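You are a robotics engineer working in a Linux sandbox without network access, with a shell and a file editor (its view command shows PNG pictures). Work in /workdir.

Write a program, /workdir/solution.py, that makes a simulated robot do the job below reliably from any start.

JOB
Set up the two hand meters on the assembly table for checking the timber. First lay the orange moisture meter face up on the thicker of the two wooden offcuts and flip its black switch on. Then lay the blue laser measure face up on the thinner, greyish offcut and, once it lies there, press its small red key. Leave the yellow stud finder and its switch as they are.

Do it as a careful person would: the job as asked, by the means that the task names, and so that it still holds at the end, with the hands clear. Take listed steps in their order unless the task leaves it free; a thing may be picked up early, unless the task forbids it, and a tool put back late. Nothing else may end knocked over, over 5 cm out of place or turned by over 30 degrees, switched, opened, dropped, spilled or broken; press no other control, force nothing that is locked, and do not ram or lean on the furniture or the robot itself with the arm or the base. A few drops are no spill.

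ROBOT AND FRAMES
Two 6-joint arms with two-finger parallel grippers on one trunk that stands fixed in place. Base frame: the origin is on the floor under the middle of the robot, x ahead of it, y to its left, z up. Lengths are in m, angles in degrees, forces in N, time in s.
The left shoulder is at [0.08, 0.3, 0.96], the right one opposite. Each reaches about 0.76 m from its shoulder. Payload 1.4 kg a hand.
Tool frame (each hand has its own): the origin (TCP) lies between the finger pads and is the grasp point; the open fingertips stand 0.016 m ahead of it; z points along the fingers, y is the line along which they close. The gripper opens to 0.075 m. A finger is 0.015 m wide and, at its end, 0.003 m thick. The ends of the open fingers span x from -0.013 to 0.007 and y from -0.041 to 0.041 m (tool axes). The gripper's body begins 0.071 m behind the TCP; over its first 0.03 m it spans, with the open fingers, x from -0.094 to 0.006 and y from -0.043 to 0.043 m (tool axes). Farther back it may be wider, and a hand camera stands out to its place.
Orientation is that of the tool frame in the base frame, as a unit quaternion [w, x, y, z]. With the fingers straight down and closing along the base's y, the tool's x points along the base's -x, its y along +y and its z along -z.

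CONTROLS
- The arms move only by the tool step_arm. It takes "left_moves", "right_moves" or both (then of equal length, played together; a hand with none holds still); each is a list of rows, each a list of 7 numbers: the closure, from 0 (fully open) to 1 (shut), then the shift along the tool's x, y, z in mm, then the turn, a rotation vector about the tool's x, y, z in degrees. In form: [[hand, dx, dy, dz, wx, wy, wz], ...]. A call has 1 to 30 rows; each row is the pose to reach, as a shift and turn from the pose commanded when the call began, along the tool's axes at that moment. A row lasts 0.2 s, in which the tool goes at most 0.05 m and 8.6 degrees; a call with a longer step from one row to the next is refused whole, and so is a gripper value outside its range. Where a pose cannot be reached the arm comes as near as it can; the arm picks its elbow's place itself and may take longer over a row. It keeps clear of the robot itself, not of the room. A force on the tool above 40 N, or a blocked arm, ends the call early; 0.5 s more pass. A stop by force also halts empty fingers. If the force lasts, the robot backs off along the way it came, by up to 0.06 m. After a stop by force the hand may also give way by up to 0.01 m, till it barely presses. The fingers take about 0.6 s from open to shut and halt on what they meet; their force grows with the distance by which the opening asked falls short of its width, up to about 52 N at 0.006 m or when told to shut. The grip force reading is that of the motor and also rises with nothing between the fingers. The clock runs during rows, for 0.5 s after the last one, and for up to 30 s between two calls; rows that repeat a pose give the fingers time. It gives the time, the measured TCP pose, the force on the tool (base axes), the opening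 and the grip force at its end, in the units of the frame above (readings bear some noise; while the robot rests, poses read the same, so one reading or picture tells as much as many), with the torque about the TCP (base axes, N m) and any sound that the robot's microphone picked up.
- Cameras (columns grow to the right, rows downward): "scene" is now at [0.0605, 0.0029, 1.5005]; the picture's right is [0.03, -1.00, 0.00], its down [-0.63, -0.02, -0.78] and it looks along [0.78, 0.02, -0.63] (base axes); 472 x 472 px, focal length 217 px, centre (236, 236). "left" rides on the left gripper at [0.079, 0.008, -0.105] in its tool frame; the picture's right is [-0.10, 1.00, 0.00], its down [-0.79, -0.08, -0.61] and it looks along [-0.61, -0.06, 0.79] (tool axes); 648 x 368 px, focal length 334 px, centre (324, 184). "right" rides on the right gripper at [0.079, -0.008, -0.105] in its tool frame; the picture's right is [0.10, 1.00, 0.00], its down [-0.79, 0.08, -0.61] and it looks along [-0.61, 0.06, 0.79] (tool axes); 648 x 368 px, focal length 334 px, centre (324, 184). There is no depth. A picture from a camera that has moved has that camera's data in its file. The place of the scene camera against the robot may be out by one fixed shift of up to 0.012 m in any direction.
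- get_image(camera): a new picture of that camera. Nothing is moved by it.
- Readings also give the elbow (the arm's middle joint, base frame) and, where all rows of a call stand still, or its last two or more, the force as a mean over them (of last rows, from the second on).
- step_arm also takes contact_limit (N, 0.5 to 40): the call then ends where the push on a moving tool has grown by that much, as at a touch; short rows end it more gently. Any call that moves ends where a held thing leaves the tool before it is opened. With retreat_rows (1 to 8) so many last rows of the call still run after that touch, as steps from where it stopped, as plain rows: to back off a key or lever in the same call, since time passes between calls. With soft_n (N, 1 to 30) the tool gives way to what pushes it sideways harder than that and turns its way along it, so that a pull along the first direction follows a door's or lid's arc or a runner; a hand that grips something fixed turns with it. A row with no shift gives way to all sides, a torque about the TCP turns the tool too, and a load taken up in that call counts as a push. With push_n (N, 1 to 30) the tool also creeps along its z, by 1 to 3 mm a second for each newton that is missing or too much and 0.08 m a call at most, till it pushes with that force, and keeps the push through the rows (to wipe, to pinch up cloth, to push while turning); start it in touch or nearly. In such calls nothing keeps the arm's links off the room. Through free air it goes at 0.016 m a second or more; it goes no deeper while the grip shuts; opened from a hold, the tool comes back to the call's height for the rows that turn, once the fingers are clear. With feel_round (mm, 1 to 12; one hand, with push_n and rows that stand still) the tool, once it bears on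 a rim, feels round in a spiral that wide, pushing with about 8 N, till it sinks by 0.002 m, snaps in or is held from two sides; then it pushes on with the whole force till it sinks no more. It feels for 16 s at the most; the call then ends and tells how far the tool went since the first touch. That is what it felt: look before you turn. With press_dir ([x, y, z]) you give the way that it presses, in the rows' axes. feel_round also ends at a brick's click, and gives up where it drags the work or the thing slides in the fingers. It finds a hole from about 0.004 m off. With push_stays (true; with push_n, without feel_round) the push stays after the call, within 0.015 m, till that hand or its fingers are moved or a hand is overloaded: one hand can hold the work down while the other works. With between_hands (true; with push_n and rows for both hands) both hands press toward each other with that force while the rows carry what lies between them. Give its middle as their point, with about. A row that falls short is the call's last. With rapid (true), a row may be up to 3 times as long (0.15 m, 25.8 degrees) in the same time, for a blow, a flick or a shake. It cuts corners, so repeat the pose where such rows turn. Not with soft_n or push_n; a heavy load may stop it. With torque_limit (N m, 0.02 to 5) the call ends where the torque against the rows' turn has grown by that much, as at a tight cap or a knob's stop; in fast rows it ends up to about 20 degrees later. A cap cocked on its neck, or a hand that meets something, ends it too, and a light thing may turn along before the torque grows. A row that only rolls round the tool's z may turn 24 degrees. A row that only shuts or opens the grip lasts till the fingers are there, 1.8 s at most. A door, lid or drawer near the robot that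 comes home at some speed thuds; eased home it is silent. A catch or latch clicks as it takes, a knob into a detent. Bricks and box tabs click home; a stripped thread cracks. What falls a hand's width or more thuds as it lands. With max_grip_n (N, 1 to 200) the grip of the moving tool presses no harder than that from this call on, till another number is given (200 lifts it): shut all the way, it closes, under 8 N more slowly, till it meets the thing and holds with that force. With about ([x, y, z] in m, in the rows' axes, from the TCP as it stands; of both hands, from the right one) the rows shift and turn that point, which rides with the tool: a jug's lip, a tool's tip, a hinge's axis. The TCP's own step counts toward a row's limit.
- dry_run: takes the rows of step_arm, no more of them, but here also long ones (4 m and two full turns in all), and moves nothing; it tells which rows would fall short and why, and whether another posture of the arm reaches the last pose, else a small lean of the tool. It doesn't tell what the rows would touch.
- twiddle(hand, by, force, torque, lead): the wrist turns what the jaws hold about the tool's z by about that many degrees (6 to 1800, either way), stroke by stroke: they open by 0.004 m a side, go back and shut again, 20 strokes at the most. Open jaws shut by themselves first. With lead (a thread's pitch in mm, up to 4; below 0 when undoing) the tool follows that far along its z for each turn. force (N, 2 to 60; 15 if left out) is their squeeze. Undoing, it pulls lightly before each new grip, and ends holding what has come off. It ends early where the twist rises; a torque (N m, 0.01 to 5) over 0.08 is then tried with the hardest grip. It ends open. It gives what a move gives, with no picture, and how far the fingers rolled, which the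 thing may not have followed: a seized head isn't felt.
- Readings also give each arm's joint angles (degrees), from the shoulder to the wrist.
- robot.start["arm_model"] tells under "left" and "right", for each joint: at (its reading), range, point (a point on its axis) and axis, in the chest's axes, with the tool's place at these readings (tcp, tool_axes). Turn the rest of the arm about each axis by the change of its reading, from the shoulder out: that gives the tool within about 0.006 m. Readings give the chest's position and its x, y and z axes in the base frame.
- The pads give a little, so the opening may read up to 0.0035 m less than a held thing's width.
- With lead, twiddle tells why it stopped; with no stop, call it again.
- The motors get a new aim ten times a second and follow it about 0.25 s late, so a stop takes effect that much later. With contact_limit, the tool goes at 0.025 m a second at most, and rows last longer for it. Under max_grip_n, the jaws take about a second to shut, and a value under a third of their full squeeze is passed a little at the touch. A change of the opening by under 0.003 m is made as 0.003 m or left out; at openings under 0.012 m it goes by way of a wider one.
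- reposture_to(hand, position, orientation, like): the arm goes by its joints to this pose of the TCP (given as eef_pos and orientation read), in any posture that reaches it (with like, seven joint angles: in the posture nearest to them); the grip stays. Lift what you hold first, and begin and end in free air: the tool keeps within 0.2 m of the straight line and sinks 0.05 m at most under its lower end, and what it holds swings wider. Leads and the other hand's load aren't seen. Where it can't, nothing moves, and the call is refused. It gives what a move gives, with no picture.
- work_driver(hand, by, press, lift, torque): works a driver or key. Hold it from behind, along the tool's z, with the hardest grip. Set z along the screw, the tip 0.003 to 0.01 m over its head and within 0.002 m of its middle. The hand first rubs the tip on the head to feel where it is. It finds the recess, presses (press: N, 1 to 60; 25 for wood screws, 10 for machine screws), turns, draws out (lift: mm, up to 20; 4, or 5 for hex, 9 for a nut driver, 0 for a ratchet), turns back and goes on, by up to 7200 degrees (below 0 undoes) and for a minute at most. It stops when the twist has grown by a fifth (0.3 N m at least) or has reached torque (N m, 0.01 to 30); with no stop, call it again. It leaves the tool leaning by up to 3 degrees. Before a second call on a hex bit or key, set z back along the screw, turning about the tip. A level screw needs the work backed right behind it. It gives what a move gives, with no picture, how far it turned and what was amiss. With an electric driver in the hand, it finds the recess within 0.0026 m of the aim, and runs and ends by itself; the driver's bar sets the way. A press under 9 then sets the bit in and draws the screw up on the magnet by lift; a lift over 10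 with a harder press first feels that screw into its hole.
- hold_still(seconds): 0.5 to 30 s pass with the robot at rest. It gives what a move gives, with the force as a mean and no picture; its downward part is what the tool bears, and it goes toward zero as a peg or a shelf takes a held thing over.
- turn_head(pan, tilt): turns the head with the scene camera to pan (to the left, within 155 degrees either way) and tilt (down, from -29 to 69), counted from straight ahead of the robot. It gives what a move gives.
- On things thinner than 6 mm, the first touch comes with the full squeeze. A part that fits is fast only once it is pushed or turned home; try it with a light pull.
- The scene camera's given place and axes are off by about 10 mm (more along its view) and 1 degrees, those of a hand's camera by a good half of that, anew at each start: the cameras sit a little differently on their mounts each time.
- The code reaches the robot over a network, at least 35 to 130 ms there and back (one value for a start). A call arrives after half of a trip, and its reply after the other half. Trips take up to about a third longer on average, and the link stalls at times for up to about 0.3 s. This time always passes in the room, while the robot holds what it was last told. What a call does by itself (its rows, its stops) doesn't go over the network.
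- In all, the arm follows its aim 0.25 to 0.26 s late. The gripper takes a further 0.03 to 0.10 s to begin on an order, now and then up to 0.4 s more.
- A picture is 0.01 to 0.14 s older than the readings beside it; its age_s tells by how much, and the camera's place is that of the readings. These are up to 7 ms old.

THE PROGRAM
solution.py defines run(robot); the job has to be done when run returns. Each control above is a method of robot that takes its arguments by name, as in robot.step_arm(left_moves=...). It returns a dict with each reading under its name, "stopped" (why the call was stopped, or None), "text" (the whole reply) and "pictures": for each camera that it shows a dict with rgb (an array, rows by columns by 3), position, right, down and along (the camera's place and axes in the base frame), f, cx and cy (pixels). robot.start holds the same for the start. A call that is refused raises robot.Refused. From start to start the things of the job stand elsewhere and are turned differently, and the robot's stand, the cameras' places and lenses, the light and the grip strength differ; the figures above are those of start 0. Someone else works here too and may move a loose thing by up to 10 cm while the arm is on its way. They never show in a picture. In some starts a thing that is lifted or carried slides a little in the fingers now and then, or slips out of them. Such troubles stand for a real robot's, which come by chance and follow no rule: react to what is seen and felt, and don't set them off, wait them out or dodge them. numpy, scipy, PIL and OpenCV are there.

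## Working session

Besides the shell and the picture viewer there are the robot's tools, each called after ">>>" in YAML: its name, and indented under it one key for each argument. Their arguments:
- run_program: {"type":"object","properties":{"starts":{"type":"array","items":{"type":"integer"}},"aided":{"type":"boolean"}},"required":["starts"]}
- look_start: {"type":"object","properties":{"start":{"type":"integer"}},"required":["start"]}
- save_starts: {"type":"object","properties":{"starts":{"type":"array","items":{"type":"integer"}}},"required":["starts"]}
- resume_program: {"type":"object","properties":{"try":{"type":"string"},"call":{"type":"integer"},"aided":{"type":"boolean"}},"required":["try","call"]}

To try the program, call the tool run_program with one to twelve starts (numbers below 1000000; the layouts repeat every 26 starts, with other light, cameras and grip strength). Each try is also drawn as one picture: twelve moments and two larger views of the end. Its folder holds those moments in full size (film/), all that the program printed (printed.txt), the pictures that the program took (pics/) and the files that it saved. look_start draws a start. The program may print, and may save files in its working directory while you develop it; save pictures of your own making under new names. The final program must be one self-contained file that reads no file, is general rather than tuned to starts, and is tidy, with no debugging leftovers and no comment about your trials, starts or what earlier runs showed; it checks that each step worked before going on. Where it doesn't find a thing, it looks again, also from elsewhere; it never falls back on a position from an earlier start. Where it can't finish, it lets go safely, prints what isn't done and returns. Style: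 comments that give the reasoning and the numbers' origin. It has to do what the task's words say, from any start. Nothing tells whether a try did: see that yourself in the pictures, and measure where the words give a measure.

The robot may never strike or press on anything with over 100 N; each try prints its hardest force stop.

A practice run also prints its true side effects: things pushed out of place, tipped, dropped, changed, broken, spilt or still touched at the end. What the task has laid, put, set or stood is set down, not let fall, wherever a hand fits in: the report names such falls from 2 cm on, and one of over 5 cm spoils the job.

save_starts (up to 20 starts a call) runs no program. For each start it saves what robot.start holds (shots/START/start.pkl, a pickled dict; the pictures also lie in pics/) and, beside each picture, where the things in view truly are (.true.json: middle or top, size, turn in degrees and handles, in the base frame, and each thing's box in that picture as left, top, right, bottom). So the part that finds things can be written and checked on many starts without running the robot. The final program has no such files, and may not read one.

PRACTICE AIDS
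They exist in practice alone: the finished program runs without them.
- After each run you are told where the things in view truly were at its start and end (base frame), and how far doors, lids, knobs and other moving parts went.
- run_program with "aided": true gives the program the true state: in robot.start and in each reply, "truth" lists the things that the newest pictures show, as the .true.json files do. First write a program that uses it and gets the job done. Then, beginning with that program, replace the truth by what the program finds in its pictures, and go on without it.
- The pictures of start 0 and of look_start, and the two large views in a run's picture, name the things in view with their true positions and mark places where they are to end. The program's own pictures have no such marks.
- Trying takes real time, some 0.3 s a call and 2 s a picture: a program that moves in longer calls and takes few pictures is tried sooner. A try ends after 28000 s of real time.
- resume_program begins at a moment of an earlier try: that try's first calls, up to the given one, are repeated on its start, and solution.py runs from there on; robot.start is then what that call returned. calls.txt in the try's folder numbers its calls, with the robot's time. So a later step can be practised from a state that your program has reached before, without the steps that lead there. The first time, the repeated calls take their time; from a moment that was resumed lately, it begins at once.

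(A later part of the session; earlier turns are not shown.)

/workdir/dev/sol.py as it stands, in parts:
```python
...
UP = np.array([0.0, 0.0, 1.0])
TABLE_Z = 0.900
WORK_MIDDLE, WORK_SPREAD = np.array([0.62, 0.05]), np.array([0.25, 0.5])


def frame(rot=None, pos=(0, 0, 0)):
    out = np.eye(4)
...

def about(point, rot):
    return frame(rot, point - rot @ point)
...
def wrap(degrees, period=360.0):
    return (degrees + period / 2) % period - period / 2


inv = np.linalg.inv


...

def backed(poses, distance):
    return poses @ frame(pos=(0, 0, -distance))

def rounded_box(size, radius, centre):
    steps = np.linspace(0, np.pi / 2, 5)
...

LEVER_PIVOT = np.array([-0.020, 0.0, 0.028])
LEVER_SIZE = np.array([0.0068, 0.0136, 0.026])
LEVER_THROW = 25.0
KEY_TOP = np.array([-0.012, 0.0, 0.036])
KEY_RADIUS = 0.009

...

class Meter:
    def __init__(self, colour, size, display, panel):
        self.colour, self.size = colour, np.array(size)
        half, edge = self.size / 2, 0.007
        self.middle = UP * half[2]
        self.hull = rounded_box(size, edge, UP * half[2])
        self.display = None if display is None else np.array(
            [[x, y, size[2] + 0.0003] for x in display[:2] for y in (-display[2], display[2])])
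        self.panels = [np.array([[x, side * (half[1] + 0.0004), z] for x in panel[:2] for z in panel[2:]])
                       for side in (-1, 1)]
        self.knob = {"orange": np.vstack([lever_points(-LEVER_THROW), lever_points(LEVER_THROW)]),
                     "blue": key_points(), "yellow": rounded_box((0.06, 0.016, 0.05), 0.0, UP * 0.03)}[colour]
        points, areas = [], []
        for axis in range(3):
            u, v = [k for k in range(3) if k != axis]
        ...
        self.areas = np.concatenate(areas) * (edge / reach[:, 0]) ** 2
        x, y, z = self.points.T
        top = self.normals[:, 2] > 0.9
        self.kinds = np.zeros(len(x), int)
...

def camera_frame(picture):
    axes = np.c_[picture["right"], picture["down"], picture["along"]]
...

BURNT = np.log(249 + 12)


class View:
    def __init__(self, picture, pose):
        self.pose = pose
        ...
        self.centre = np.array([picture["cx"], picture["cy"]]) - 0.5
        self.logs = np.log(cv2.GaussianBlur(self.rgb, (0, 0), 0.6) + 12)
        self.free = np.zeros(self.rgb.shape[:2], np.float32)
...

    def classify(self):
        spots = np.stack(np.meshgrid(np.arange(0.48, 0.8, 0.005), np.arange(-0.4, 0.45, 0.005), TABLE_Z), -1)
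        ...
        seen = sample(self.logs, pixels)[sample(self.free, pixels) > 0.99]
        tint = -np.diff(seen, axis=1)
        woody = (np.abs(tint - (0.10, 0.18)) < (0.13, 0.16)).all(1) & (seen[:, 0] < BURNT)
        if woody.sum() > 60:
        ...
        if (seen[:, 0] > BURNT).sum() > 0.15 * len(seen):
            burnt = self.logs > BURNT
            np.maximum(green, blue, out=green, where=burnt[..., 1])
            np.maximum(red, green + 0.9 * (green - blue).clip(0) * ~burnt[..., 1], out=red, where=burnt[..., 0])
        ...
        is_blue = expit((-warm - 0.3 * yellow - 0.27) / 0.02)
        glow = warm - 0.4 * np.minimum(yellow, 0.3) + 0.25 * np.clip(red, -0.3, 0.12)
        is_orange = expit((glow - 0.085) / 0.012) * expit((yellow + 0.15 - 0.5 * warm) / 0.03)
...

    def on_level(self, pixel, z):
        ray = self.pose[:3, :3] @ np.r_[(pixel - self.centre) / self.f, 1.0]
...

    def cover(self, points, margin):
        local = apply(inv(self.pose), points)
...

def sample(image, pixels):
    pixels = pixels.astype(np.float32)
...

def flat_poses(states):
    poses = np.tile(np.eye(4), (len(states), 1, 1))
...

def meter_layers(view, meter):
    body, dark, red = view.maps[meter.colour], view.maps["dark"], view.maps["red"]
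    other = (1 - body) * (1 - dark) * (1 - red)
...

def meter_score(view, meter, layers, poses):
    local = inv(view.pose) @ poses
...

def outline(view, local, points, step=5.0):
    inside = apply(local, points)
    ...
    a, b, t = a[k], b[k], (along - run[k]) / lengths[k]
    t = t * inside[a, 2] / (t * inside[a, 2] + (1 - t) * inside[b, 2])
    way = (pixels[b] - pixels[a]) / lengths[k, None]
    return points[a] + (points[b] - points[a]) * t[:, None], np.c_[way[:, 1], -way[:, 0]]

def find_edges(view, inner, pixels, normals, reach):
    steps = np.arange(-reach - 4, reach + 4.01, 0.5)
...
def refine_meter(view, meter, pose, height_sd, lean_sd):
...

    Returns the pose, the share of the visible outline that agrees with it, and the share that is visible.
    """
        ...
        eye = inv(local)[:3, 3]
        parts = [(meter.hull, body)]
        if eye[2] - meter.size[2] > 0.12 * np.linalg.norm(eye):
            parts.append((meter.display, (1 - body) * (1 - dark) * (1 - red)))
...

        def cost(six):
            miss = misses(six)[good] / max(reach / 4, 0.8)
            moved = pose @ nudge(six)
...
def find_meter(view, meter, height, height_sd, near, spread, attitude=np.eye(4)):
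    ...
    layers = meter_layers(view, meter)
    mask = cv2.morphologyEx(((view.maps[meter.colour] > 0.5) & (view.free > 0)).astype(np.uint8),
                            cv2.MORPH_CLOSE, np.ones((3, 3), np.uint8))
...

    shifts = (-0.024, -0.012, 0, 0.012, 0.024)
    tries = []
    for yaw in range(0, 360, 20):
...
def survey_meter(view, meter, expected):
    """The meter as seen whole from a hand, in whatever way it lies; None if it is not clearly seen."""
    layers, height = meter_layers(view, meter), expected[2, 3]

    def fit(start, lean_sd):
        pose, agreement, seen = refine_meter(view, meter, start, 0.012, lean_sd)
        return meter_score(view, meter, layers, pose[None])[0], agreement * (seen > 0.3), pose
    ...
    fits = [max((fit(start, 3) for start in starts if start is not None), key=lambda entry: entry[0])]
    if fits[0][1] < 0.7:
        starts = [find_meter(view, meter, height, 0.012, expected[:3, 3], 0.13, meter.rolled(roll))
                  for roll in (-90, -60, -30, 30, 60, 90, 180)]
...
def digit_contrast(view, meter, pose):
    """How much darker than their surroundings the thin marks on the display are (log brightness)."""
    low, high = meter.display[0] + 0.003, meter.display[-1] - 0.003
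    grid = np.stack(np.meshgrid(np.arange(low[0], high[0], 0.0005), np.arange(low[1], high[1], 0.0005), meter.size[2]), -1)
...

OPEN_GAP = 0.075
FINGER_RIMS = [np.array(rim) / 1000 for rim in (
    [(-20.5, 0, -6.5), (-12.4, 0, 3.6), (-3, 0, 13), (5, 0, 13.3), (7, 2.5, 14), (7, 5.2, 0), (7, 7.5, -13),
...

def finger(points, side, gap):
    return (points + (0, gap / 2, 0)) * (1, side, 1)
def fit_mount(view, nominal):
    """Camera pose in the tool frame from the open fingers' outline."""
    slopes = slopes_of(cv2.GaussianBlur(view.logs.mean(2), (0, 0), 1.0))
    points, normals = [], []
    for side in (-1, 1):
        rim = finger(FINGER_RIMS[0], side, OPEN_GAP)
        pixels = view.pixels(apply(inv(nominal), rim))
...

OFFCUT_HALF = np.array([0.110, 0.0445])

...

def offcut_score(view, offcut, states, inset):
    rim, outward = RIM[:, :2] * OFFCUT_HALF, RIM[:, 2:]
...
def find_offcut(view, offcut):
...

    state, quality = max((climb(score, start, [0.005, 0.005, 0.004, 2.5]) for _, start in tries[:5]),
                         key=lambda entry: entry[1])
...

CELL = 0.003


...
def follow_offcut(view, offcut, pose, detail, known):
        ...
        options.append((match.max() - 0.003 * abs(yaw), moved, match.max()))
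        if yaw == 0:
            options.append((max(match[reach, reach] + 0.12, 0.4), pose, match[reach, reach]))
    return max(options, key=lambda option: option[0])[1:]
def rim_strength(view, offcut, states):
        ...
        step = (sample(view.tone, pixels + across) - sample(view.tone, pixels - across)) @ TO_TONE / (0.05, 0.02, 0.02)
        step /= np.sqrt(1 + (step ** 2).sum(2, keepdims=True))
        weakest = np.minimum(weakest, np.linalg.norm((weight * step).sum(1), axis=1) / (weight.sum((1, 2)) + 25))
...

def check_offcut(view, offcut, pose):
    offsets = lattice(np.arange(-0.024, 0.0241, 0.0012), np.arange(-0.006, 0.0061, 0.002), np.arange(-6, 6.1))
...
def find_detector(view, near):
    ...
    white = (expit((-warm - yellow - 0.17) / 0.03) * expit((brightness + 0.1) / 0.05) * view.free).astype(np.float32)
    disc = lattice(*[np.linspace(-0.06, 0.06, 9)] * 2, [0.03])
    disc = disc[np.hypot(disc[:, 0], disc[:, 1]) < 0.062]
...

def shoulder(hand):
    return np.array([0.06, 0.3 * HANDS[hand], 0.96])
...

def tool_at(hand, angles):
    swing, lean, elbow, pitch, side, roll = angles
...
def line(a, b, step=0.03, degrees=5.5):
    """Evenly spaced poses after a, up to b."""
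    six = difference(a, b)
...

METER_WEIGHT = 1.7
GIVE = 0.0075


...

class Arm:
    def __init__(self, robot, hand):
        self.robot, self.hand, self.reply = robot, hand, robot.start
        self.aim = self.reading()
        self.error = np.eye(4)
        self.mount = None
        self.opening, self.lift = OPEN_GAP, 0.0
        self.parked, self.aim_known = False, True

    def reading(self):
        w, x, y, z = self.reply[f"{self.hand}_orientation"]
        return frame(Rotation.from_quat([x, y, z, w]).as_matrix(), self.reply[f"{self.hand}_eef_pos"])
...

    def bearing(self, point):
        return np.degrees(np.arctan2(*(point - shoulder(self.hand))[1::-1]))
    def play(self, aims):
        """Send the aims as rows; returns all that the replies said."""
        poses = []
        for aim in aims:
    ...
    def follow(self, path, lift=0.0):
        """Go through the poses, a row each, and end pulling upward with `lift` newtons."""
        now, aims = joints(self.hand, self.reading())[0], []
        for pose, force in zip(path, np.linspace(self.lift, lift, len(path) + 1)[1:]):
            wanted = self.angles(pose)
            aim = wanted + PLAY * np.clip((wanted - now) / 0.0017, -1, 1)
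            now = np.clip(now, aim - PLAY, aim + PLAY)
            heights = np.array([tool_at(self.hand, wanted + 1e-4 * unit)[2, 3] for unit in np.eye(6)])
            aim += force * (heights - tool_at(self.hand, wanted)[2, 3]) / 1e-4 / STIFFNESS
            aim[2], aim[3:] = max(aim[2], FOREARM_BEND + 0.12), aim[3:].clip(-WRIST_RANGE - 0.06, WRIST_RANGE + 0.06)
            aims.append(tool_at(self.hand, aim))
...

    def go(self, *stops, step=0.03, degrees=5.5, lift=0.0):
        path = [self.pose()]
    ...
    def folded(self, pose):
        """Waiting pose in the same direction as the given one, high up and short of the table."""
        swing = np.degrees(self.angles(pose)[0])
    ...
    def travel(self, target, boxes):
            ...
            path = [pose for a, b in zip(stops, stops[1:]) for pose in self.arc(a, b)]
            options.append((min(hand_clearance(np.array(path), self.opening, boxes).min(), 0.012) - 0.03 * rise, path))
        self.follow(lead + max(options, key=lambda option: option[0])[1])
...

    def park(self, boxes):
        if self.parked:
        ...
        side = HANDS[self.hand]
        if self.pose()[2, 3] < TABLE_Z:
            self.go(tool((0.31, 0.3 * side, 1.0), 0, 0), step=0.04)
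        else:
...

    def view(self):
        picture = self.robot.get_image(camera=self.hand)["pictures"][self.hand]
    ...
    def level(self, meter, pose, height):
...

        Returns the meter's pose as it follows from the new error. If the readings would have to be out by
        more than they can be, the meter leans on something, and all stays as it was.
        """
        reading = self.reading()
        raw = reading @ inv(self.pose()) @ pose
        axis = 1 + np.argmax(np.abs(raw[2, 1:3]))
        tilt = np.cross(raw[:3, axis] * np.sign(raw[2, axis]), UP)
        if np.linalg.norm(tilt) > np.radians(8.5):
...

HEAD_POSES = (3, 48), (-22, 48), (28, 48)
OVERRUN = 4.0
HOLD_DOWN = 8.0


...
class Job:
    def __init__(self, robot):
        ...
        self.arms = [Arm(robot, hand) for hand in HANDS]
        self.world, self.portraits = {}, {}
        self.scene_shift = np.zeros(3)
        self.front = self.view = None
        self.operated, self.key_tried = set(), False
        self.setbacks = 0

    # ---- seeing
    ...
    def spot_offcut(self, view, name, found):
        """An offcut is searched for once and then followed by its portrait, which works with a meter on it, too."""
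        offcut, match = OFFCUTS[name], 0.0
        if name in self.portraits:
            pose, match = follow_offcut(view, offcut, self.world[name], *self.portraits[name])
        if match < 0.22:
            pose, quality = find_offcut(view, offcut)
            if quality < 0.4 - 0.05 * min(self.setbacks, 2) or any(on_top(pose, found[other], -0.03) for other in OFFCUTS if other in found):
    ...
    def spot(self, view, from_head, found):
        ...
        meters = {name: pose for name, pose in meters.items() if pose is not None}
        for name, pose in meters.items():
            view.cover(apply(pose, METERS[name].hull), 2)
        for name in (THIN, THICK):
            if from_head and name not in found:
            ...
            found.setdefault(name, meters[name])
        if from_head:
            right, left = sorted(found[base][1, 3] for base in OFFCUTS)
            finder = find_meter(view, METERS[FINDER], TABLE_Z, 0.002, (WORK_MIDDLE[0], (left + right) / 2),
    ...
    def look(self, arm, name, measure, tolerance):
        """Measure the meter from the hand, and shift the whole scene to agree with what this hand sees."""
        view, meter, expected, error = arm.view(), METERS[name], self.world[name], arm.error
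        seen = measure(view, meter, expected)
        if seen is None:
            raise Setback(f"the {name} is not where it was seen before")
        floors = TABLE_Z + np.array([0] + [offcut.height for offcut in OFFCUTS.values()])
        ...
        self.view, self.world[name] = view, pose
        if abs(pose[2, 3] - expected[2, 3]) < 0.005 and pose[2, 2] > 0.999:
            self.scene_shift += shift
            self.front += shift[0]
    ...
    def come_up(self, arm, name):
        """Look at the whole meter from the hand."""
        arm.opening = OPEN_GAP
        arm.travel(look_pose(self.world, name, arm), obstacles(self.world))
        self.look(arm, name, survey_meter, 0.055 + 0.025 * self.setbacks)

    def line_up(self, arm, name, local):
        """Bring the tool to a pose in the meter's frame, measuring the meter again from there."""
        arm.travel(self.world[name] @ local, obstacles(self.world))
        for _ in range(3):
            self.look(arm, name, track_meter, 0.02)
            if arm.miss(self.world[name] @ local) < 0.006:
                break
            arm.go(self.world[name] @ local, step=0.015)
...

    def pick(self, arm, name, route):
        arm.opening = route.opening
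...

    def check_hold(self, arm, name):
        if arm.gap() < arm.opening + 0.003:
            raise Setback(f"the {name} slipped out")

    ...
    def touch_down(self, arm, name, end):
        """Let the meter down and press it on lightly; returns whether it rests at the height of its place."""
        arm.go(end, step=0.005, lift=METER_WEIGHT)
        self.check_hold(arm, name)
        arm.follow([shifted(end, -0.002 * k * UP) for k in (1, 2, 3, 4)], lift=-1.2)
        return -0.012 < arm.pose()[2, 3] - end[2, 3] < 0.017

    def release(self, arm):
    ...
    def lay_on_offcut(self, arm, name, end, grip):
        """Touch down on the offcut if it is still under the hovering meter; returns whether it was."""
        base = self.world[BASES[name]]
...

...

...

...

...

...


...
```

View /workdir/runs/028_start232/film.png

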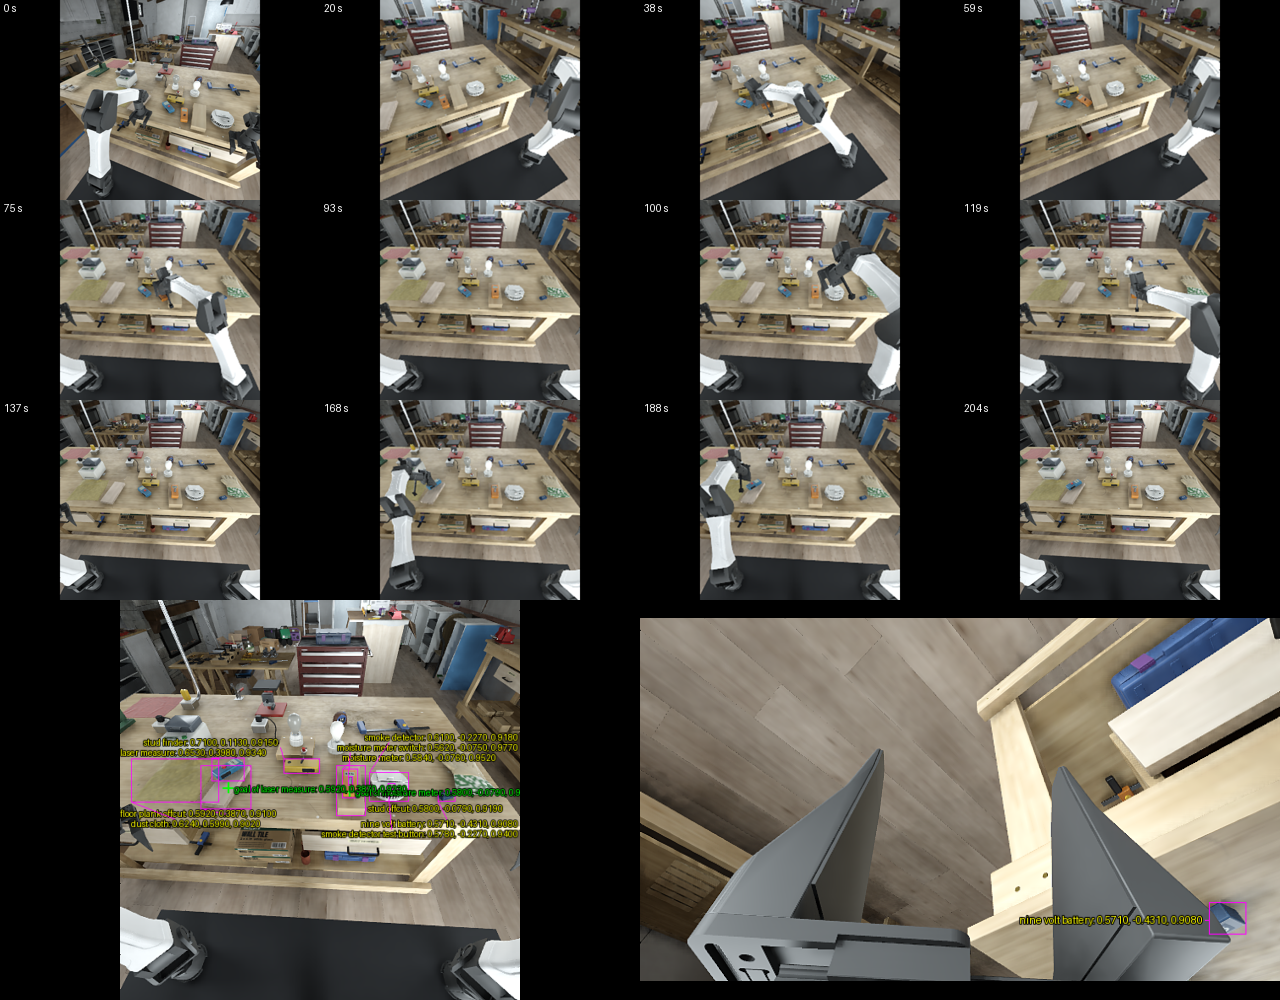

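```bash
cd /workdir/dev && mkdir -p old/v8 && cp p1.py p2.py p3.py p4.py old/v8/ && python3 build.py && cp sol.py old/v8/sol.py && cat > c1.py <<'EOF'
s=open('p1.py').read()
def rep(a,b):
    global s
    assert s.count(a)==1,(s.count(a),a)
    s=s.replace(a,b)
def doc(head,text,ind=4):
    """put a docstring under a def/class line"""
    p=' '*ind
    L=text.strip('\n').split('\n')
    d=p+'"""'+L[0]+('"""\n' if len(L)==1 else '\n'+''.join((p+l if l else '')+'\n' for l in L[1:])+p+'"""\n')
    rep(head+'\n',head+'\n'+d)

s='''"""Lay the moisture meter on the thick offcut and switch it on, then the laser measure on the thin one and press its key.

The job runs in rounds. Each round surveys the table with the head camera, makes the one move that is due (carry a
meter, flip the switch or press the key) and draws back. So the next survey checks every move, and a thing that has
been shifted or has slipped is dealt with like any other state of the table.

The head camera and the arms' readings are each a centimetre or two out. All fine work is therefore aimed with the
hand's own camera, by fitting a model of the meter to its picture.

Lengths are in m and angles in degrees unless noted. A pose is a 4 x 4 matrix, in the base frame unless noted.
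"""
'''+s
rep('''TABLE_Z = 0.900
WORK_MIDDLE, WORK_SPREAD = np.array([0.62, 0.05]), np.array([0.25, 0.5])


def frame(''','''TABLE_Z = 0.900  # height of the assembly table's top
# The part of the table that is searched, as middle and half size: all that the arms can reach, and 0.1 m more.
WORK_MIDDLE, WORK_SPREAD = np.array([0.62, 0.05]), np.array([0.25, 0.5])


# ---------------------------------------------------------------- geometry

inv = np.linalg.inv


def frame(''')
rep('''    return (degrees + period / 2) % period - period / 2


inv = np.linalg.inv
''','''    return (degrees + period / 2) % period - period / 2
''')
doc('def about(point, rot):','Frame that turns things about this point.')
doc('def backed(poses, distance):','Tool poses drawn back along their fingers.')
doc('def rounded_box(size, radius, centre):','Points whose convex hull is a box with rounded edges.')
rep('''LEVER_PIVOT = np.array([-0.020, 0.0, 0.028])
LEVER_SIZE = np.array([0.0068, 0.0136, 0.026])
LEVER_THROW = 25.0
KEY_TOP = np.array([-0.012, 0.0, 0.036])
''','''# ---------------------------------------------------------------- the meters

# All sizes are measured on the things themselves. A meter's frame has its origin in the middle of its back,
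# x toward the display's end and z out of its face.
LEVER_PIVOT = np.array([-0.020, 0.0, 0.028])     # hinge of the moisture meter's switch, a lever that stands on its face
LEVER_SIZE = np.array([0.0068, 0.0136, 0.026])
LEVER_THROW = 25.0                               # it leans this far away from the display when off, toward it when on
KEY_TOP = np.array([-0.012, 0.0, 0.036])         # the laser measure's red key
''')
doc('class Meter:','''A meter's shape, as outlines for fitting to edges and as coloured patches for matching to areas.

`display` is (from x, to x, half width) on its face; `panel` is (from x, to x, from z, to z) of the dark grip
panel on each side.
''')
rep('''class Meter:
    """A meter's shape, as outlines for fitting to edges and as coloured patches for matching to areas.

    `display` is (from x, to x, half width) on its face; `panel` is (from x, to x, from z, to z) of the dark grip
    panel on each side.
    """
''','''class Meter:
    """A meter's shape, as outlines for fitting to edges and as coloured patches for matching to areas.

    `display` is (from x, to x, half width) on its face; `panel` is (from x, to x, from z, to z) of the dark grip
    panel on each side.
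    """

''')
rep("half, edge = self.size / 2, 0.007\n","half, edge = self.size / 2, 0.007  # the housings' edges are rounded by this radius\n")
rep('''        self.knob = {''','''        # What stands out of the face. The stud finder's box takes in its switch whichever way round it lies.
        self.knob = {''')
rep('''        points, areas = [], []
        for axis''','''
        # Patches of 0.004 m, about a pixel of the head camera, laid on a sharp box and drawn in to the rounded one.
        points, areas = [], []
        for axis''')
rep('''        x, y, z = self.points.T
        top''','''
        # The kind of each patch: 0 painted, 1 dark, 2 display, 3 red key.
        x, y, z = self.points.T
        top''')
rep('''def camera_frame(picture):''','''# ---------------------------------------------------------------- pictures

def camera_frame(picture):''')
rep('''BURNT = np.log(249 + 12)


class View:
''','''FLOOR = 12                   # added to pixel values before the logarithm, so that grain in the dark stays small
BURNT = np.log(249 + FLOOR)  # a channel this near to 255 is overexposed


class View:
    """A picture with its camera's pose. `free` marks the pixels that nothing known, such as the robot, hides."""

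''')
rep("(0, 0), 0.6) + 12)","(0, 0), 0.6) + FLOOR)")
doc('    def classify(self):','''Map how surely each pixel is orange, blue, yellow, red or dark.

Colours are taken as log ratios to the table's wood in the same picture, which cancels exposure and colour
cast. Each threshold lies between the tone of a paint and that of its nearest look-alike, mostly bare wood.
''',8)
rep('''        tint = -np.diff(seen, axis=1)
''','''        # The wood is about 0.10 redder than green and 0.18 greener than blue; the bounds leave room for any cast.
        tint = -np.diff(seen, axis=1)
''')
rep('''            burnt = self.logs > BURNT
''','''            # A burnt-out channel reads too low and would make orange look like wood. On both, red runs ahead of
            # green about as green does of blue, so it is restored from the channels below it.
            burnt = self.logs > BURNT
''')
rep('''        glow = warm''','''        # Glare bleaches orange but also brightens it, whereas shade warms the wood but darkens it.
        glow = warm''')
doc('    def on_level(self, pixel, z):','The point at height z that this pixel shows.',8)
doc('    def cover(self, points, margin):','Mark what the hull of these points hides, and so many pixels round it, as not free.',8)
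doc('def sample(image, pixels):','Interpolated values at an array of pixel positions; zero outside the image.')
doc('def flat_poses(states):','Poses for rows of (x, y, z, yaw).')
rep('''def meter_layers(view, meter):
''','''# ---------------------------------------------------------------- finding the meters

def meter_layers(view, meter):
    """For each kind of patch, how much each pixel speaks for (above zero) or against its lying there."""
''')
doc('def meter_score(view, meter, layers, poses):','For each pose, the sum of the layers over the pixels that the meter would cover.')
doc('def outline(view, local, points, step=5.0):','''Points every `step` pixels along the silhouette of a convex part, and its outward normals in the picture.

`local` is the part's pose in the camera's frame.
''')
rep('''    t = t * inside[a, 2] / (t * inside[a, 2] + (1 - t) * inside[b, 2])
''','''    t = t * inside[a, 2] / (t * inside[a, 2] + (1 - t) * inside[b, 2])  # from a share in the picture to one in space
''')
doc('def find_edges(view, inner, pixels, normals, reach):','''Search along each normal, in half pixels, for the sharpest change of colour at which the map `inner` falls off.

Returns the places found, which of them are clear edges, and which could be seen at all.
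''')
rep('''    Returns the pose, the share of the visible outline''','''    Height and lean are held to those of the given pose within height_sd and lean_sd.
    Returns the pose, the share of the visible outline''')
rep('''        parts = [(meter.hull, body)]
''','''        # Display and panels count only when seen at more than 7 and 12 degrees; flatter, their edges merge.
        parts = [(meter.hull, body)]
''')
rep('''        def cost(six):
''','''        def cost(six):  # grows only with the logarithm of a miss, so that false edges have little say
''')
rep('''    mask = cv2.morphologyEx(((view''','''    # Seeds: the largest blobs of its colour that cover at least a quarter of a square of its width.
    mask = cv2.morphologyEx(((view''')
rep('''    shifts = (-0.024, -0.012, 0, 0.012, 0.024)
''','''    # A coarse grid round the seeds, then a fine search from the two best distinct axes, each both ways round.
    shifts = (-0.024, -0.012, 0, 0.012, 0.024)
''')
rep('''    """The meter as seen whole from a hand, in whatever way it lies; None if it is not clearly seen."""
''','''    """The meter as seen whole from a hand, in whatever way it lies; None if it is not clearly seen.

    It is looked for within 0.13 m: the 0.1 m by which it may have been moved, and the cameras' error.
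    """
''')
rep('''    if fits[0][1] < 0.7:
''','''    if fits[0][1] < 0.7:  # a right fit has some three quarters of its outline on edges; a fallen meter may lie rolled
''')
rep('''    """How much darker than their surroundings the thin marks on the display are (log brightness)."""
''','''    """How much darker than their surroundings any thin marks on the display are (log brightness).

    The display is resampled in steps of 0.0005 m; a mark is anything dark and under 9 steps wide.
    """
''')
a=s.index('OPEN_GAP = 0.075');b=s.index('def finger(')
s=s[:a]+'''# ---------------------------------------------------------------- the hand in its own camera

# One finger in the tool frame (mm, y counted from its pad): the rim that the camera sees, and a hull round all of it.
OPEN_GAP = 0.075
FINGER_RIM = np.array([(-20.5, 0, -6.5), (-12.4, 0, 3.6), (-3, 0, 13), (5, 0, 13.3), (7, 2.5, 14), (7, 5.2, 0),
                       (7, 7.5, -13), (7, 9.8, -19.5), (7, 12.5, -25)]) / 1000
FINGER_HULL = np.array([(7, 0, 14), (7, 3, 14), (-3, 0, 14), (-3, 3, 14), (-21, 0, -6), (-70, 0, -66), (7, 0, -70),
                        (7, 13, -25), (7, 32, -52), (7, 32, -70)]) / 1000
FINGERTIP = np.array([0.007, 0.0, 0.014])  # the corner that comes down first when the shut fingers lean forward
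PALM = np.array([(x, y, z) for x in (-0.094, 0.008) for y in (-0.07, 0.07) for z in (-0.066, -0.09)])


'''+s[b:]
rep('FINGER_RIMS[0]','FINGER_RIM')
rep('''    """Camera pose in the tool frame from the open fingers' outline."""
''','''    """The camera's true pose in the tool frame, from where the open fingers' rims show in its picture.

    Its given place is some 0.006 m out, more along its view, and its axes half a degree (0.008 rad). The search
    covers well over twice that. With the mount known, what the camera sees is measured from the fingers themselves.
    """
''')
a=s.index('OFFCUT_HALF = ');b=s.index('def offcut_score')
s=s[:a]+'''# ---------------------------------------------------------------- finding the offcuts

OFFCUT_HALF = np.array([0.110, 0.0445])  # both are 0.22 by 0.089 m


class Offcut:
    """An offcut's thickness and the tone of its top against the table: (brighter, redder, yellower), as log ratios."""

    def __init__(self, height, tone):
        self.height, self.tone = height, np.array(tone)
        self.hull = rounded_box((*2 * OFFCUT_HALF, height), 0.0, UP * height / 2)


OFFCUTS = {"thick offcut": Offcut(0.038, (0.10, -0.01, -0.02)), "thin offcut": Offcut(0.020, (0.21, -0.04, -0.12))}
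TO_TONE = np.array([[1 / 3, 1, 0], [1 / 3, -1, 1], [1 / 3, 0, -1]], np.float32)  # from log red, green and blue
# Places round the rim, in half sizes, each with its outward direction.
RIM = np.array([(x, side, 0, side) for x in np.linspace(-0.88, 0.88, 9) for side in (-1, 1)]
               + [(side, y, side, 0) for y in np.linspace(-0.75, 0.75, 5) for side in (-1, 1)])


'''+s[b:]
doc('def offcut_score(view, offcut, states, inset):','''For each state, how well the top shows as one even tone that ends at the rim (up to 1).

Wood on wood has little contrast, so samples just outside the rim are compared with the top's own tone rather than
with a fixed one. The divisors are the spreads of tone that light and grain give.
''')
rep('''    state, quality = max((climb(score, start, [0.005''','''    # The height is left a little free, as the camera's given height is out too.
    state, quality = max((climb(score, start, [0.005''')
rep("CELL = 0.003\n","CELL = 0.003  # a little finer than the head camera's pixels on the table\n")
rep('''        if yaw == 0:
''','''        if yaw == 0:  # the old place wins unless it is clearly beaten
''')
rep('''        step /= np.sqrt''','''        # Each step counts by its direction in tone, hardly by its size: along a true edge they all agree.
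        step /= np.sqrt''')
doc('def check_offcut(view, offcut, pose):','''Look for the offcut's long edges within 0.024 m of this pose; returns the shift to them and their strength.

Half the offcut's width less half a meter's is about as much, so the search cannot mistake one edge for the other.
''')
rep('''    disc = lattice(*''','''    # It is a disc 0.13 m across, and the one tall thing that the hand may meet beside the thick offcut.
    disc = lattice(*''')
open('p1.py','w').write(s)

s=open('p2.py').read()
a=s.index('HANDS = ');b=s.index('def shoulder')
s=s[:a]+'''# Link lengths and ranges follow the robot's arm model. The six joints that move are: swing and lean at the shoulder,
# the elbow, and pitch, side and roll at the wrist.
HANDS = {"left": 1, "right": -1}
UPPER_ARM, FOREARM, FOREARM_BEND = 0.264, np.hypot(0.245, 0.06), np.arctan2(0.06, 0.245)
SHOULDER_OUT, WRIST_LINK, WRIST_TO_TCP = 0.02, 0.074, np.array([0.044, 0.0, 0.1663])
FULL_STRETCH = 0.505                     # 0.011 m short of a straight arm, which leaves some travel to aim beyond a pose
WRIST_RANGE = np.radians([83, 83, 113])  # 7 degrees inside the stops, for the same reason
# Measured on the joints: how far friction leaves each behind its aim, and its stiffness (N m per rad).
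PLAY = np.radians([0.21, 0.75, 0.54, 0.5, 0.34, 0.32])
STIFFNESS = np.array([80.0, 80.0, 80.0, 10.0, 10.0, 10.0])


'''+s[b:]
doc('def tool_at(hand, angles):','Tool pose for joint angles (rad).')
rep('''    """Evenly spaced poses after a, up to b."""''','''    """Evenly spaced poses after a, up to b. A row lasts 0.2 s, so the step sets the speed."""''')
open('p2.py','w').write(s)
EOF
python3 c1.py && python3 - <<'E'
import pickle,numpy as np
st,R=pickle.load(open('/workdir/runs/028_start231/rec.pkl','rb'))
m=st['arm_model']['left']
for j in (m['joints'] if isinstance(m,dict) and 'joints' in m else [m]): print(j)
print(0.264+np.hypot(.245,.06))
E
```

```text
{'at': [-0.32, 26.67, 0.0, 93.2, 59.76, 89.5, -0.26], 'range': [[-148.0, 173.0], [-88.0, 118.0], [0.0, 0.0], [2.0, 175.0], [-88.0, 88.0], [2.0, 178.0], [-118.0, 118.0]], 'point': [[0.06, 0.3, -0.0409], [0.08, 0.3001, 0.0], [0.08, 0.3001, 0.0], [0.1985, 0.3008, 0.2359], [0.4408, 0.3021, 0.1659], [0.4808, 0.3024, 0.0921], [0.4415, 0.3018, 0.0566]], 'axis': [[0.0, 0.0, -1.0], [-0.0056, 1.0, 0.0], [0.0, 0.0, 0.0], [-0.0056, 1.0, 0.0], [-0.0056, 1.0, 0.0], [1.0, 0.0056, 0.0064], [-0.0064, 0.0087, 0.9999]], 'slides': [False, False, False, False, False, False, False], 'tcp': [0.3984, 0.3007, -0.0747], 'tool_axes': [[-1.0, -0.0011, -0.0064], [-0.001, 1.0, -0.0087], [0.0064, -0.0087, -0.9999]]}
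0.5162399651125889
```

```bash
cd /workdir/dev && sed -i 's/# 7 degrees inside the stops/# 5 degrees inside the stops/' p2.py && cat > c2.py <<'EOF'
def rep(a,b):
    global s
    assert s.count(a)==1,(s.count(a),a)
    s=s.replace(a,b)
def doc(head,text,ind=8):
    p=' '*ind
    L=text.strip('\n').split('\n')
    d=p+'"""'+L[0]+('"""\n' if len(L)==1 else '\n'+''.join((p+l if l else '')+'\n' for l in L[1:])+p+'"""\n')
    rep(head+'\n',head+'\n'+d)
s=open('p1.py').read()
rep("Half the offcut's width less half a meter's is about as much, so the search cannot mistake one edge for the other.",
    "That covers the head camera's error, and is too little of the offcut's width to take one edge for the other.")
open('p1.py','w').write(s)

s=open('p4.py').read()
rep('''METER_WEIGHT = 1.7
GIVE = 0.0075
''','''METER_WEIGHT = 1.7  # N, as a meter loads the arm
GIVE = 0.0075       # m that the outstretched arm sinks for each newton, from the joints' stiffness
''')
rep('''class Arm:
    def __init__(self, robot, hand):
        self.robot, self.hand, self.reply = robot, hand, robot.start
        self.aim = self.reading()
        self.error = np.eye(4)
        self.mount = None
        self.opening, self.lift = OPEN_GAP, 0.0
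        self.parked, self.aim_known = False, True
''','''class Arm:
    """One arm. The poses that it takes and gives are true ones, that is, corrected for the error of its readings."""

    def __init__(self, robot, hand):
        self.robot, self.hand, self.reply = robot, hand, robot.start
        self.aim, self.aim_known = self.reading(), True  # the pose last commanded, from which the next rows count
        self.error = np.eye(4)                           # the true tool frame in the one that is read
        self.mount = None                                # the camera in the true tool frame
        self.opening, self.lift = OPEN_GAP, 0.0          # the gap and the upward pull (N) last commanded
        self.parked = False
''')
doc('    def bearing(self, point):','Direction of the point from the shoulder.')
rep('''        """Send the aims as rows; returns all that the replies said."""
''','''        """Send the aims as rows, within the limits of 0.05 m, 8.6 degrees and 30 rows; returns what the replies said."""
''')
rep('''        """Go through the poses, a row each, and end pulling upward with `lift` newtons."""
''','''        """Go through the poses, a row each, and end pulling upward with `lift` newtons.

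        Friction holds each joint short of its aim, so a joint that has more than 0.1 degrees (0.0017 rad) to go is
        aimed beyond by its play. The force readings are too rough to press by; but the joints are springs, so a
        known force comes from aiming off by its torques over their stiffness.
        """
''')
rep('''            aim[2], aim[3:] = max(''','''            # The aim must itself be a pose that the arm can take: elbow not straight, wrist short of its stops.
            aim[2], aim[3:] = max(''')
doc('    def go(self, *stops, step=0.03, degrees=5.5, lift=0.0):','Move through the stops along straight lines.')
rep('''        """Waiting pose in the same direction as the given one, high up and short of the table."""''',
    '''        """Waiting pose in the same direction as the given one, 0.16 m above the table and short of its edge."""''')
rep('''            options.append((min(hand_clearance(''','''            # Room counts up to 0.012 m; beyond that the lowest arch wins.
            options.append((min(hand_clearance(''')
doc('    def park(self, boxes):','Swing the arm out to its side, clear of the table and of the head camera\'s view.')
rep('''        if self.pose()[2, 3] < TABLE_Z:
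''','''        if self.pose()[2, 3] < TABLE_Z:  # hanging in front of the table: come up well short of its edge
''')
doc('    def view(self):','A picture from the hand, with the fingers masked. The first one, taken with open fingers, gives the mount.')
rep('''        Returns the meter's pose as it follows from the new error. If the readings would have to be out by
        more than they can be, the meter leans on something, and all stays as it was.
''','''        Returns the meter's pose as it follows from the new error. The readings are out by 6 degrees or so at
        the most, which makes 0.017 m from wrist to fingertips. If they would have to be out by 1.4 times that,
        the meter leans on something, and all stays as it was.
''')
rep('''        axis = 1 + np.argmax(np.abs(raw[2, 1:3]))
''','''        axis = 1 + np.argmax(np.abs(raw[2, 1:3]))  # its face or, if it has fallen over, a side is up
''')
rep('''HEAD_POSES = (3, 48), (-22, 48), (28, 48)
OVERRUN = 4.0
HOLD_DOWN = 8.0
''','''HEAD_POSES = (3, 48), (-22, 48), (28, 48)  # pan and tilt toward the middle of the work area, then to either side
OVERRUN = 4.0     # the lever is led this far beyond its stop, to make up for the give of wrist and pads
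HOLD_DOWN = 8.0   # N; the lever is stiff enough to tip the light meter over unless that is pressed onto the wood
KEY_PUSH = 7.0    # N on top of what aiming past the key's top gives; enough for its spring, and harmless to the meter
DIGITS = 0.06     # the least contrast of digits on the display; a blank one shows only the camera's grain
ROUNDS, SETBACKS = 24, 6  # the job needs five to seven rounds; it is given up after this many, or so many setbacks in a row
''')
rep('''        self.world, self.portraits = {}, {}
        self.scene_shift = np.zeros(3)
        self.front = self.view = None
        self.operated, self.key_tried = set(), False
        self.setbacks = 0
''','''        self.world, self.portraits = {}, {}  # each thing's pose, and each offcut's portrait
        self.scene_shift = np.zeros(3)       # how far the head camera's places differ from a hand camera's
        self.front = None                    # x of the nearest thing as first found: the table reaches at least so far
        self.view = None                     # the newest picture from a hand in which a meter was measured
        self.operated, self.key_tried = set(), False
        self.setbacks = 0                    # in a row
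''')
rep('''        """An offcut is searched for once and then followed by its portrait, which works with a meter on it, too."""
''','''        """An offcut is searched for once and then followed by its portrait, which works with a meter on it, too.

        A meter hides up to half of the portrait, hence the low bar for a match. In a search, a patch of table
        scores up to a third and an offcut a half or more; the bar is lowered when a whole survey has found nothing.
        """
''')
rep('''        for name, pose in meters.items():
            for base, offcut in OFFCUTS.items():
''','''        # One picture does not tell height: a meter that would lie over an offcut at that offcut's height is on it.
        for name, pose in meters.items():
            for base, offcut in OFFCUTS.items():
''')
rep('''        if from_head:
            right, left''','''        # These two matter only as obstacles. The stud finder is in the way only between the offcuts, and looking
        # nowhere else keeps the yellow dust cloth from passing for it.
        if from_head:
            right, left''')
rep('''        """Measure the meter from the hand, and shift the whole scene to agree with what this hand sees."""
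''','''        """Measure the meter from the hand, and shift the whole scene to agree with what this hand sees.

        A shift within the tolerance is put down to the cameras' error; a larger one means that the meter was moved.
        """
''')
rep('''        if abs(pose[2, 3] - expected[2, 3]) < 0.005 and pose[2, 2] > 0.999:
''','''        if abs(pose[2, 3] - expected[2, 3]) < 0.005 and pose[2, 2] > 0.999:  # it lies as the head camera supposed
''')
rep('''        """Look at the whole meter from the hand."""
''','''        """Look at the whole meter from the hand.

        Head and hand can disagree by 0.05 m, mostly through the readings' tilt. If the shift is larger and a fresh
        survey does not cure it, it is their error after all, so the tolerance widens with each setback.
        """
''')
rep('''        """Bring the tool to a pose in the meter's frame, measuring the meter again from there."""
''','''        """Bring the tool to a pose in the meter's frame, measuring the meter again from there.

        The readings' error changes with posture, so only a look from close by is good to a few millimetres.
        A miss of up to 0.006 m is made up on the way in.
        """
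''')
doc('    def pick(self, arm, name, route):','Come down round the meter and close on it. Asking for 0.009 m less than its width gives the full squeeze.')
rep('''    def check_hold(self, arm, name):
''','''    def check_hold(self, arm, name):
        """Empty fingers close to the gap that they were told."""
''')
rep('''        for _ in range(3):
            arm.go(up,''','''        for _ in range(3):  # friction may hold the loaded arm low; pull harder until it is really up
            arm.go(up,''')
rep('''        """Let the meter down and press it on lightly; returns whether it rests at the height of its place."""
''','''        """Let the meter down and press it on lightly; returns whether it rests at the height of its place.

        Aimed 0.008 m lower and relieved of the load, the hand would sink about 0.015 m through free air. If it stays
        nearly the thin offcut's thickness too high, something else is in the way.
        """
''')
rep('''        """Touch down on the offcut if it is still under the hovering meter; returns whether it was."""
''','''        """Touch down on the offcut if it is still under the hovering meter; returns whether it was.

        It may have been moved since the survey. Two clear long edges in the hand's picture settle that. If they
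        do not show, the meter itself feels for wood 0.028 m to either side of its place, a little more than half
        its width, so that it is never let go on a rim.
        """
''')
rep('''        """Touch down on the table, well away from the offcut, which may lie 0.1 m to any side of where it was."""
''','''        """Touch down on the table, well away from the offcut, which may lie 0.1 m to any side of where it was.

        That, half the offcut's width and room for the meter make 0.18 m. With the hand empty, the next survey
        can see where the offcut has gone.
        """
''')
doc('    def relocate(self, arm, name, route):','Carry the meter along its route and set it down.')
rep('''        on_base = inv(self.world[base]) @ route.goal
''','''        on_base = inv(self.world[base]) @ route.goal  # the looks while picking shift the scene, and the goal with it
''')
doc('    def work_lever(self, arm, heading, lean):','''Pinch the lever, press the meter down through it and turn the hand about the hinge.

A push against the lever would only slide the meter along. The hand cannot tilt through the whole throw of 50
degrees, so it goes in strokes of up to 30, where it can between tilts of 24 and 54 degrees.
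''')
rep('''            arm.opening = 0.034
            if left''','''            arm.opening = clear
            if left''')
rep('''        meter = self.world[MOISTURE]
        count''','''        meter, clear = self.world[MOISTURE], 0.034  # an opening that leaves 0.01 m on either side of the lever
        count''')
rep("            arm.set_opening(0.034)\n","            arm.set_opening(clear)\n")
rep('''            arm.set_opening(0.006)
''','''            arm.set_opening(0.006)  # 0.0076 m less than the lever's width: the full squeeze
''')
doc('    def flip_switch(self, arm, heading):','Work the lever until it is seen at its far stop; a picture tells its lean to about 5 degrees.')
doc('    def press_key(self, arm, local):','''Press the key with the shut fingertips; a click or digits on the display show that it took.

It is not pressed again if an interrupted try has already lit the display.
''')
rep("self.world[LASER]) > 0.06):","self.world[LASER]) > DIGITS):")
rep("self.world[LASER]) < 0.06:","self.world[LASER]) < DIGITS:")
rep("lift=-7.0)","lift=-KEY_PUSH)")
rep('''            self.look(arm, LASER, track_meter, 0.02)
            target''','''            self.look(arm, LASER, track_meter, 0.02)  # a last look from just above, as the key is only 0.018 m across
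            target''')
rep('''        """Whether the meter lies face up on its offcut, and if its control is still to be worked, with that over wood."""
''','''        """Whether the meter lies face up on its offcut, level within 6 degrees.

        While its control is still to be worked, that has to be well over the wood too, or the push would tip it.
        """
''')
rep('''            if len(movers) == 1 and (plan_switch if name == MOISTURE else plan_key)(self.world, self.arms):
                return None
''','''            if planner(self.world, self.arms):  # the other hand can work it where it lies
                return None
''')
rep('''            plan = plan_switch(self.world, movers) if name == MOISTURE else plan_key(self.world, movers)
            if plan:
                return plan[0], partial(self.flip_switch if name == MOISTURE else self.press_key, *plan)
''','''            planner, work = (plan_switch, self.flip_switch) if name == MOISTURE else (plan_key, self.press_key)
            plan = planner(self.world, movers)
            if plan:
                return plan[0], partial(work, *plan)
''')
rep('''                if arm.gap() > 0.02:
''','''                if arm.gap() > 0.02:  # a meter, not the lever; the soft arm yields if the meter lands early
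''')
rep('''    def undone(self):
''','''    def undone(self):
        """The meters that are not yet set up, in the order that the job asks for."""
''')
rep("for _ in range(24):","for _ in range(ROUNDS):")
rep("if job.setbacks == 6:","if job.setbacks == SETBACKS:")
rep('''        except Setback as setback:
            print(f"Setback''','''        except (Setback, robot.Refused) as setback:
            print(f"Setback''')
rep('''        except Setback as setback:
            print(f"While''','''        except (Setback, robot.Refused) as setback:
            print(f"While''')
open('p4.py','w').write(s)
EOF
python3 c2.py && python3 build.py && cat > same.py <<'E'
import ast,sys,difflib
def norm(p):
    t=ast.parse(open(p).read())
    for n in ast.walk(t):
        if isinstance(n,(ast.FunctionDef,ast.ClassDef,ast.Module)) and ast.get_docstring(n) is not None: n.body=n.body[1:] or [ast.Pass()]
    return ast.unparse(t).split('\n')
for l in difflib.unified_diff(norm(sys.argv[1]),norm(sys.argv[2]),n=0,lineterm=''):
    if not l.startswith('@@'): print(l[:150])
E
python3 same.py old/v8/sol.py sol.py; awk 'length>125{print FILENAME": "FNR": "length}' sol.py; wc -l sol.py
```

```text
--- 
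+++ 
+inv = np.linalg.inv
-inv = np.linalg.inv
-BURNT = np.log(249 + 12)
+FLOOR = 12
+BURNT = np.log(249 + FLOOR)
-        self.logs = np.log(cv2.GaussianBlur(self.rgb, (0, 0), 0.6) + 12)
+        self.logs = np.log(cv2.GaussianBlur(self.rgb, (0, 0), 0.6) + FLOOR)
-FINGER_RIMS = [np.array(rim) / 1000 for rim in ([(-20.5, 0, -6.5), (-12.4, 0, 3.6), (-3, 0, 13), (5, 0, 13.3), (7, 2.5, 14), (7, 5.2, 0), (7, 7.5, -1
+FINGER_RIM = np.array([(-20.5, 0, -6.5), (-12.4, 0, 3.6), (-3, 0, 13), (5, 0, 13.3), (7, 2.5, 14), (7, 5.2, 0), (7, 7.5, -13), (7, 9.8, -19.5), (7, 1
-        rim = finger(FINGER_RIMS[0], side, OPEN_GAP)
+        rim = finger(FINGER_RIM, side, OPEN_GAP)
-        self.aim = self.reading()
+        self.aim, self.aim_known = (self.reading(), True)
-        self.parked, self.aim_known = (False, True)
+        self.parked = False
+KEY_PUSH = 7.0
+DIGITS = 0.06
+ROUNDS, SETBACKS = (24, 6)
-        self.front = self.view = None
+        self.front = None
+        self.view = None
-        meter = self.world[MOISTURE]
+        meter, clear = (self.world[MOISTURE], 0.034)
-            arm.opening = 0.034
+            arm.opening = clear
-            arm.set_opening(0.034)
+            arm.set_opening(clear)
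-        if not (self.key_tried and digit_contrast(self.view, METERS[LASER], self.world[LASER]) > 0.06):
+        if not (self.key_tried and digit_contrast(self.view, METERS[LASER], self.world[LASER]) > DIGITS):
-            said += arm.follow([shifted(target, -0.003 * UP)] * 6, lift=-7.0)
+            said += arm.follow([shifted(target, -0.003 * UP)] * 6, lift=-KEY_PUSH)
-            if 'click' not in said and digit_contrast(self.view, METERS[LASER], self.world[LASER]) < 0.06:
+            if 'click' not in said and digit_contrast(self.view, METERS[LASER], self.world[LASER]) < DIGITS:
-            plan = plan_switch(self.world, movers) if name == MOISTURE else plan_key(self.world, movers)
+            planner, work = (plan_switch, self.flip_switch) if name == MOISTURE else (plan_key, self.press_key)
+            plan = planner(self.world, movers)
-                return (plan[0], partial(self.flip_switch if name == MOISTURE else self.press_key, *plan))
-            if len(movers) == 1 and (plan_switch if name == MOISTURE else plan_key)(self.world, self.arms):
+                return (plan[0], partial(work, *plan))
+            if planner(self.world, self.arms):
-    for _ in range(24):
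+    for _ in range(ROUNDS):
-        except Setback as setback:
+        except (Setback, robot.Refused) as setback:
-            if job.setbacks == 6:
+            if job.setbacks == SETBACKS:
-        except Setback as setback:
+        except (Setback, robot.Refused) as setback:
sol.py: 969: 126
sol.py: 1306: 141
sol.py: 1355: 127
sol.py: 1593: 130
1656 sol.py
```

```bash
cd /workdir/dev && awk 'length>122{print FNR": "$0}' sol.py
```

```text
160:         self.kinds[(abs(self.normals[:, 1]) > 0.9) & (x > panel[0]) & (x < panel[1]) & (z > panel[2]) & (z < panel[3])] = 1
175:     "moisture meter": Meter("orange", (0.120, 0.048, 0.028), (0.0188, 0.0412, 0.0182), (-0.0487, -0.0052, 0.0062, 0.0223)),
517:     grid = np.stack(np.meshgrid(np.arange(low[0], high[0], 0.0005), np.arange(low[1], high[1], 0.0005), meter.size[2]), -1)
969:             options.append(Route(total.flat[k], arm, picks[grip], openings[grip], grips.width, grips.held[grip], goals[goal]))
1003:         grips.costs[:] += crowding(clearance(grips.held, finger_points(grips.width), boxes_of(name, np.eye(4))[1:]) - 0.002)
1005:         return best_route(world, name, movers, grips, spots @ shifted(meter.rolled(45 * side), (0, -0.016 * side, 0)), costs)
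1025:     plan = max(((arm, heading) for arm in movers for heading in (0, 180)), key=lambda plan: len(pinch_range(world, *plan)))
1253: ROUNDS, SETBACKS = 24, 6  # the job needs five to seven rounds; it is given up after this many, or so many setbacks in a row
1306:             if quality < 0.4 - 0.05 * min(self.setbacks, 2) or any(on_top(pose, found[other], -0.03) for other in OFFCUTS if other in found):
1355:             self.front = min(apply(pose, lattice([-1, 1], [-1, 1], [0]) * half)[:, 0].min() for pose, half in obstacles(found))
1593:             and on_top(pose, base, 0.005) and (name in self.operated or on_top(pose, base, 0.015) and on_top(control, base, 0.01))
```

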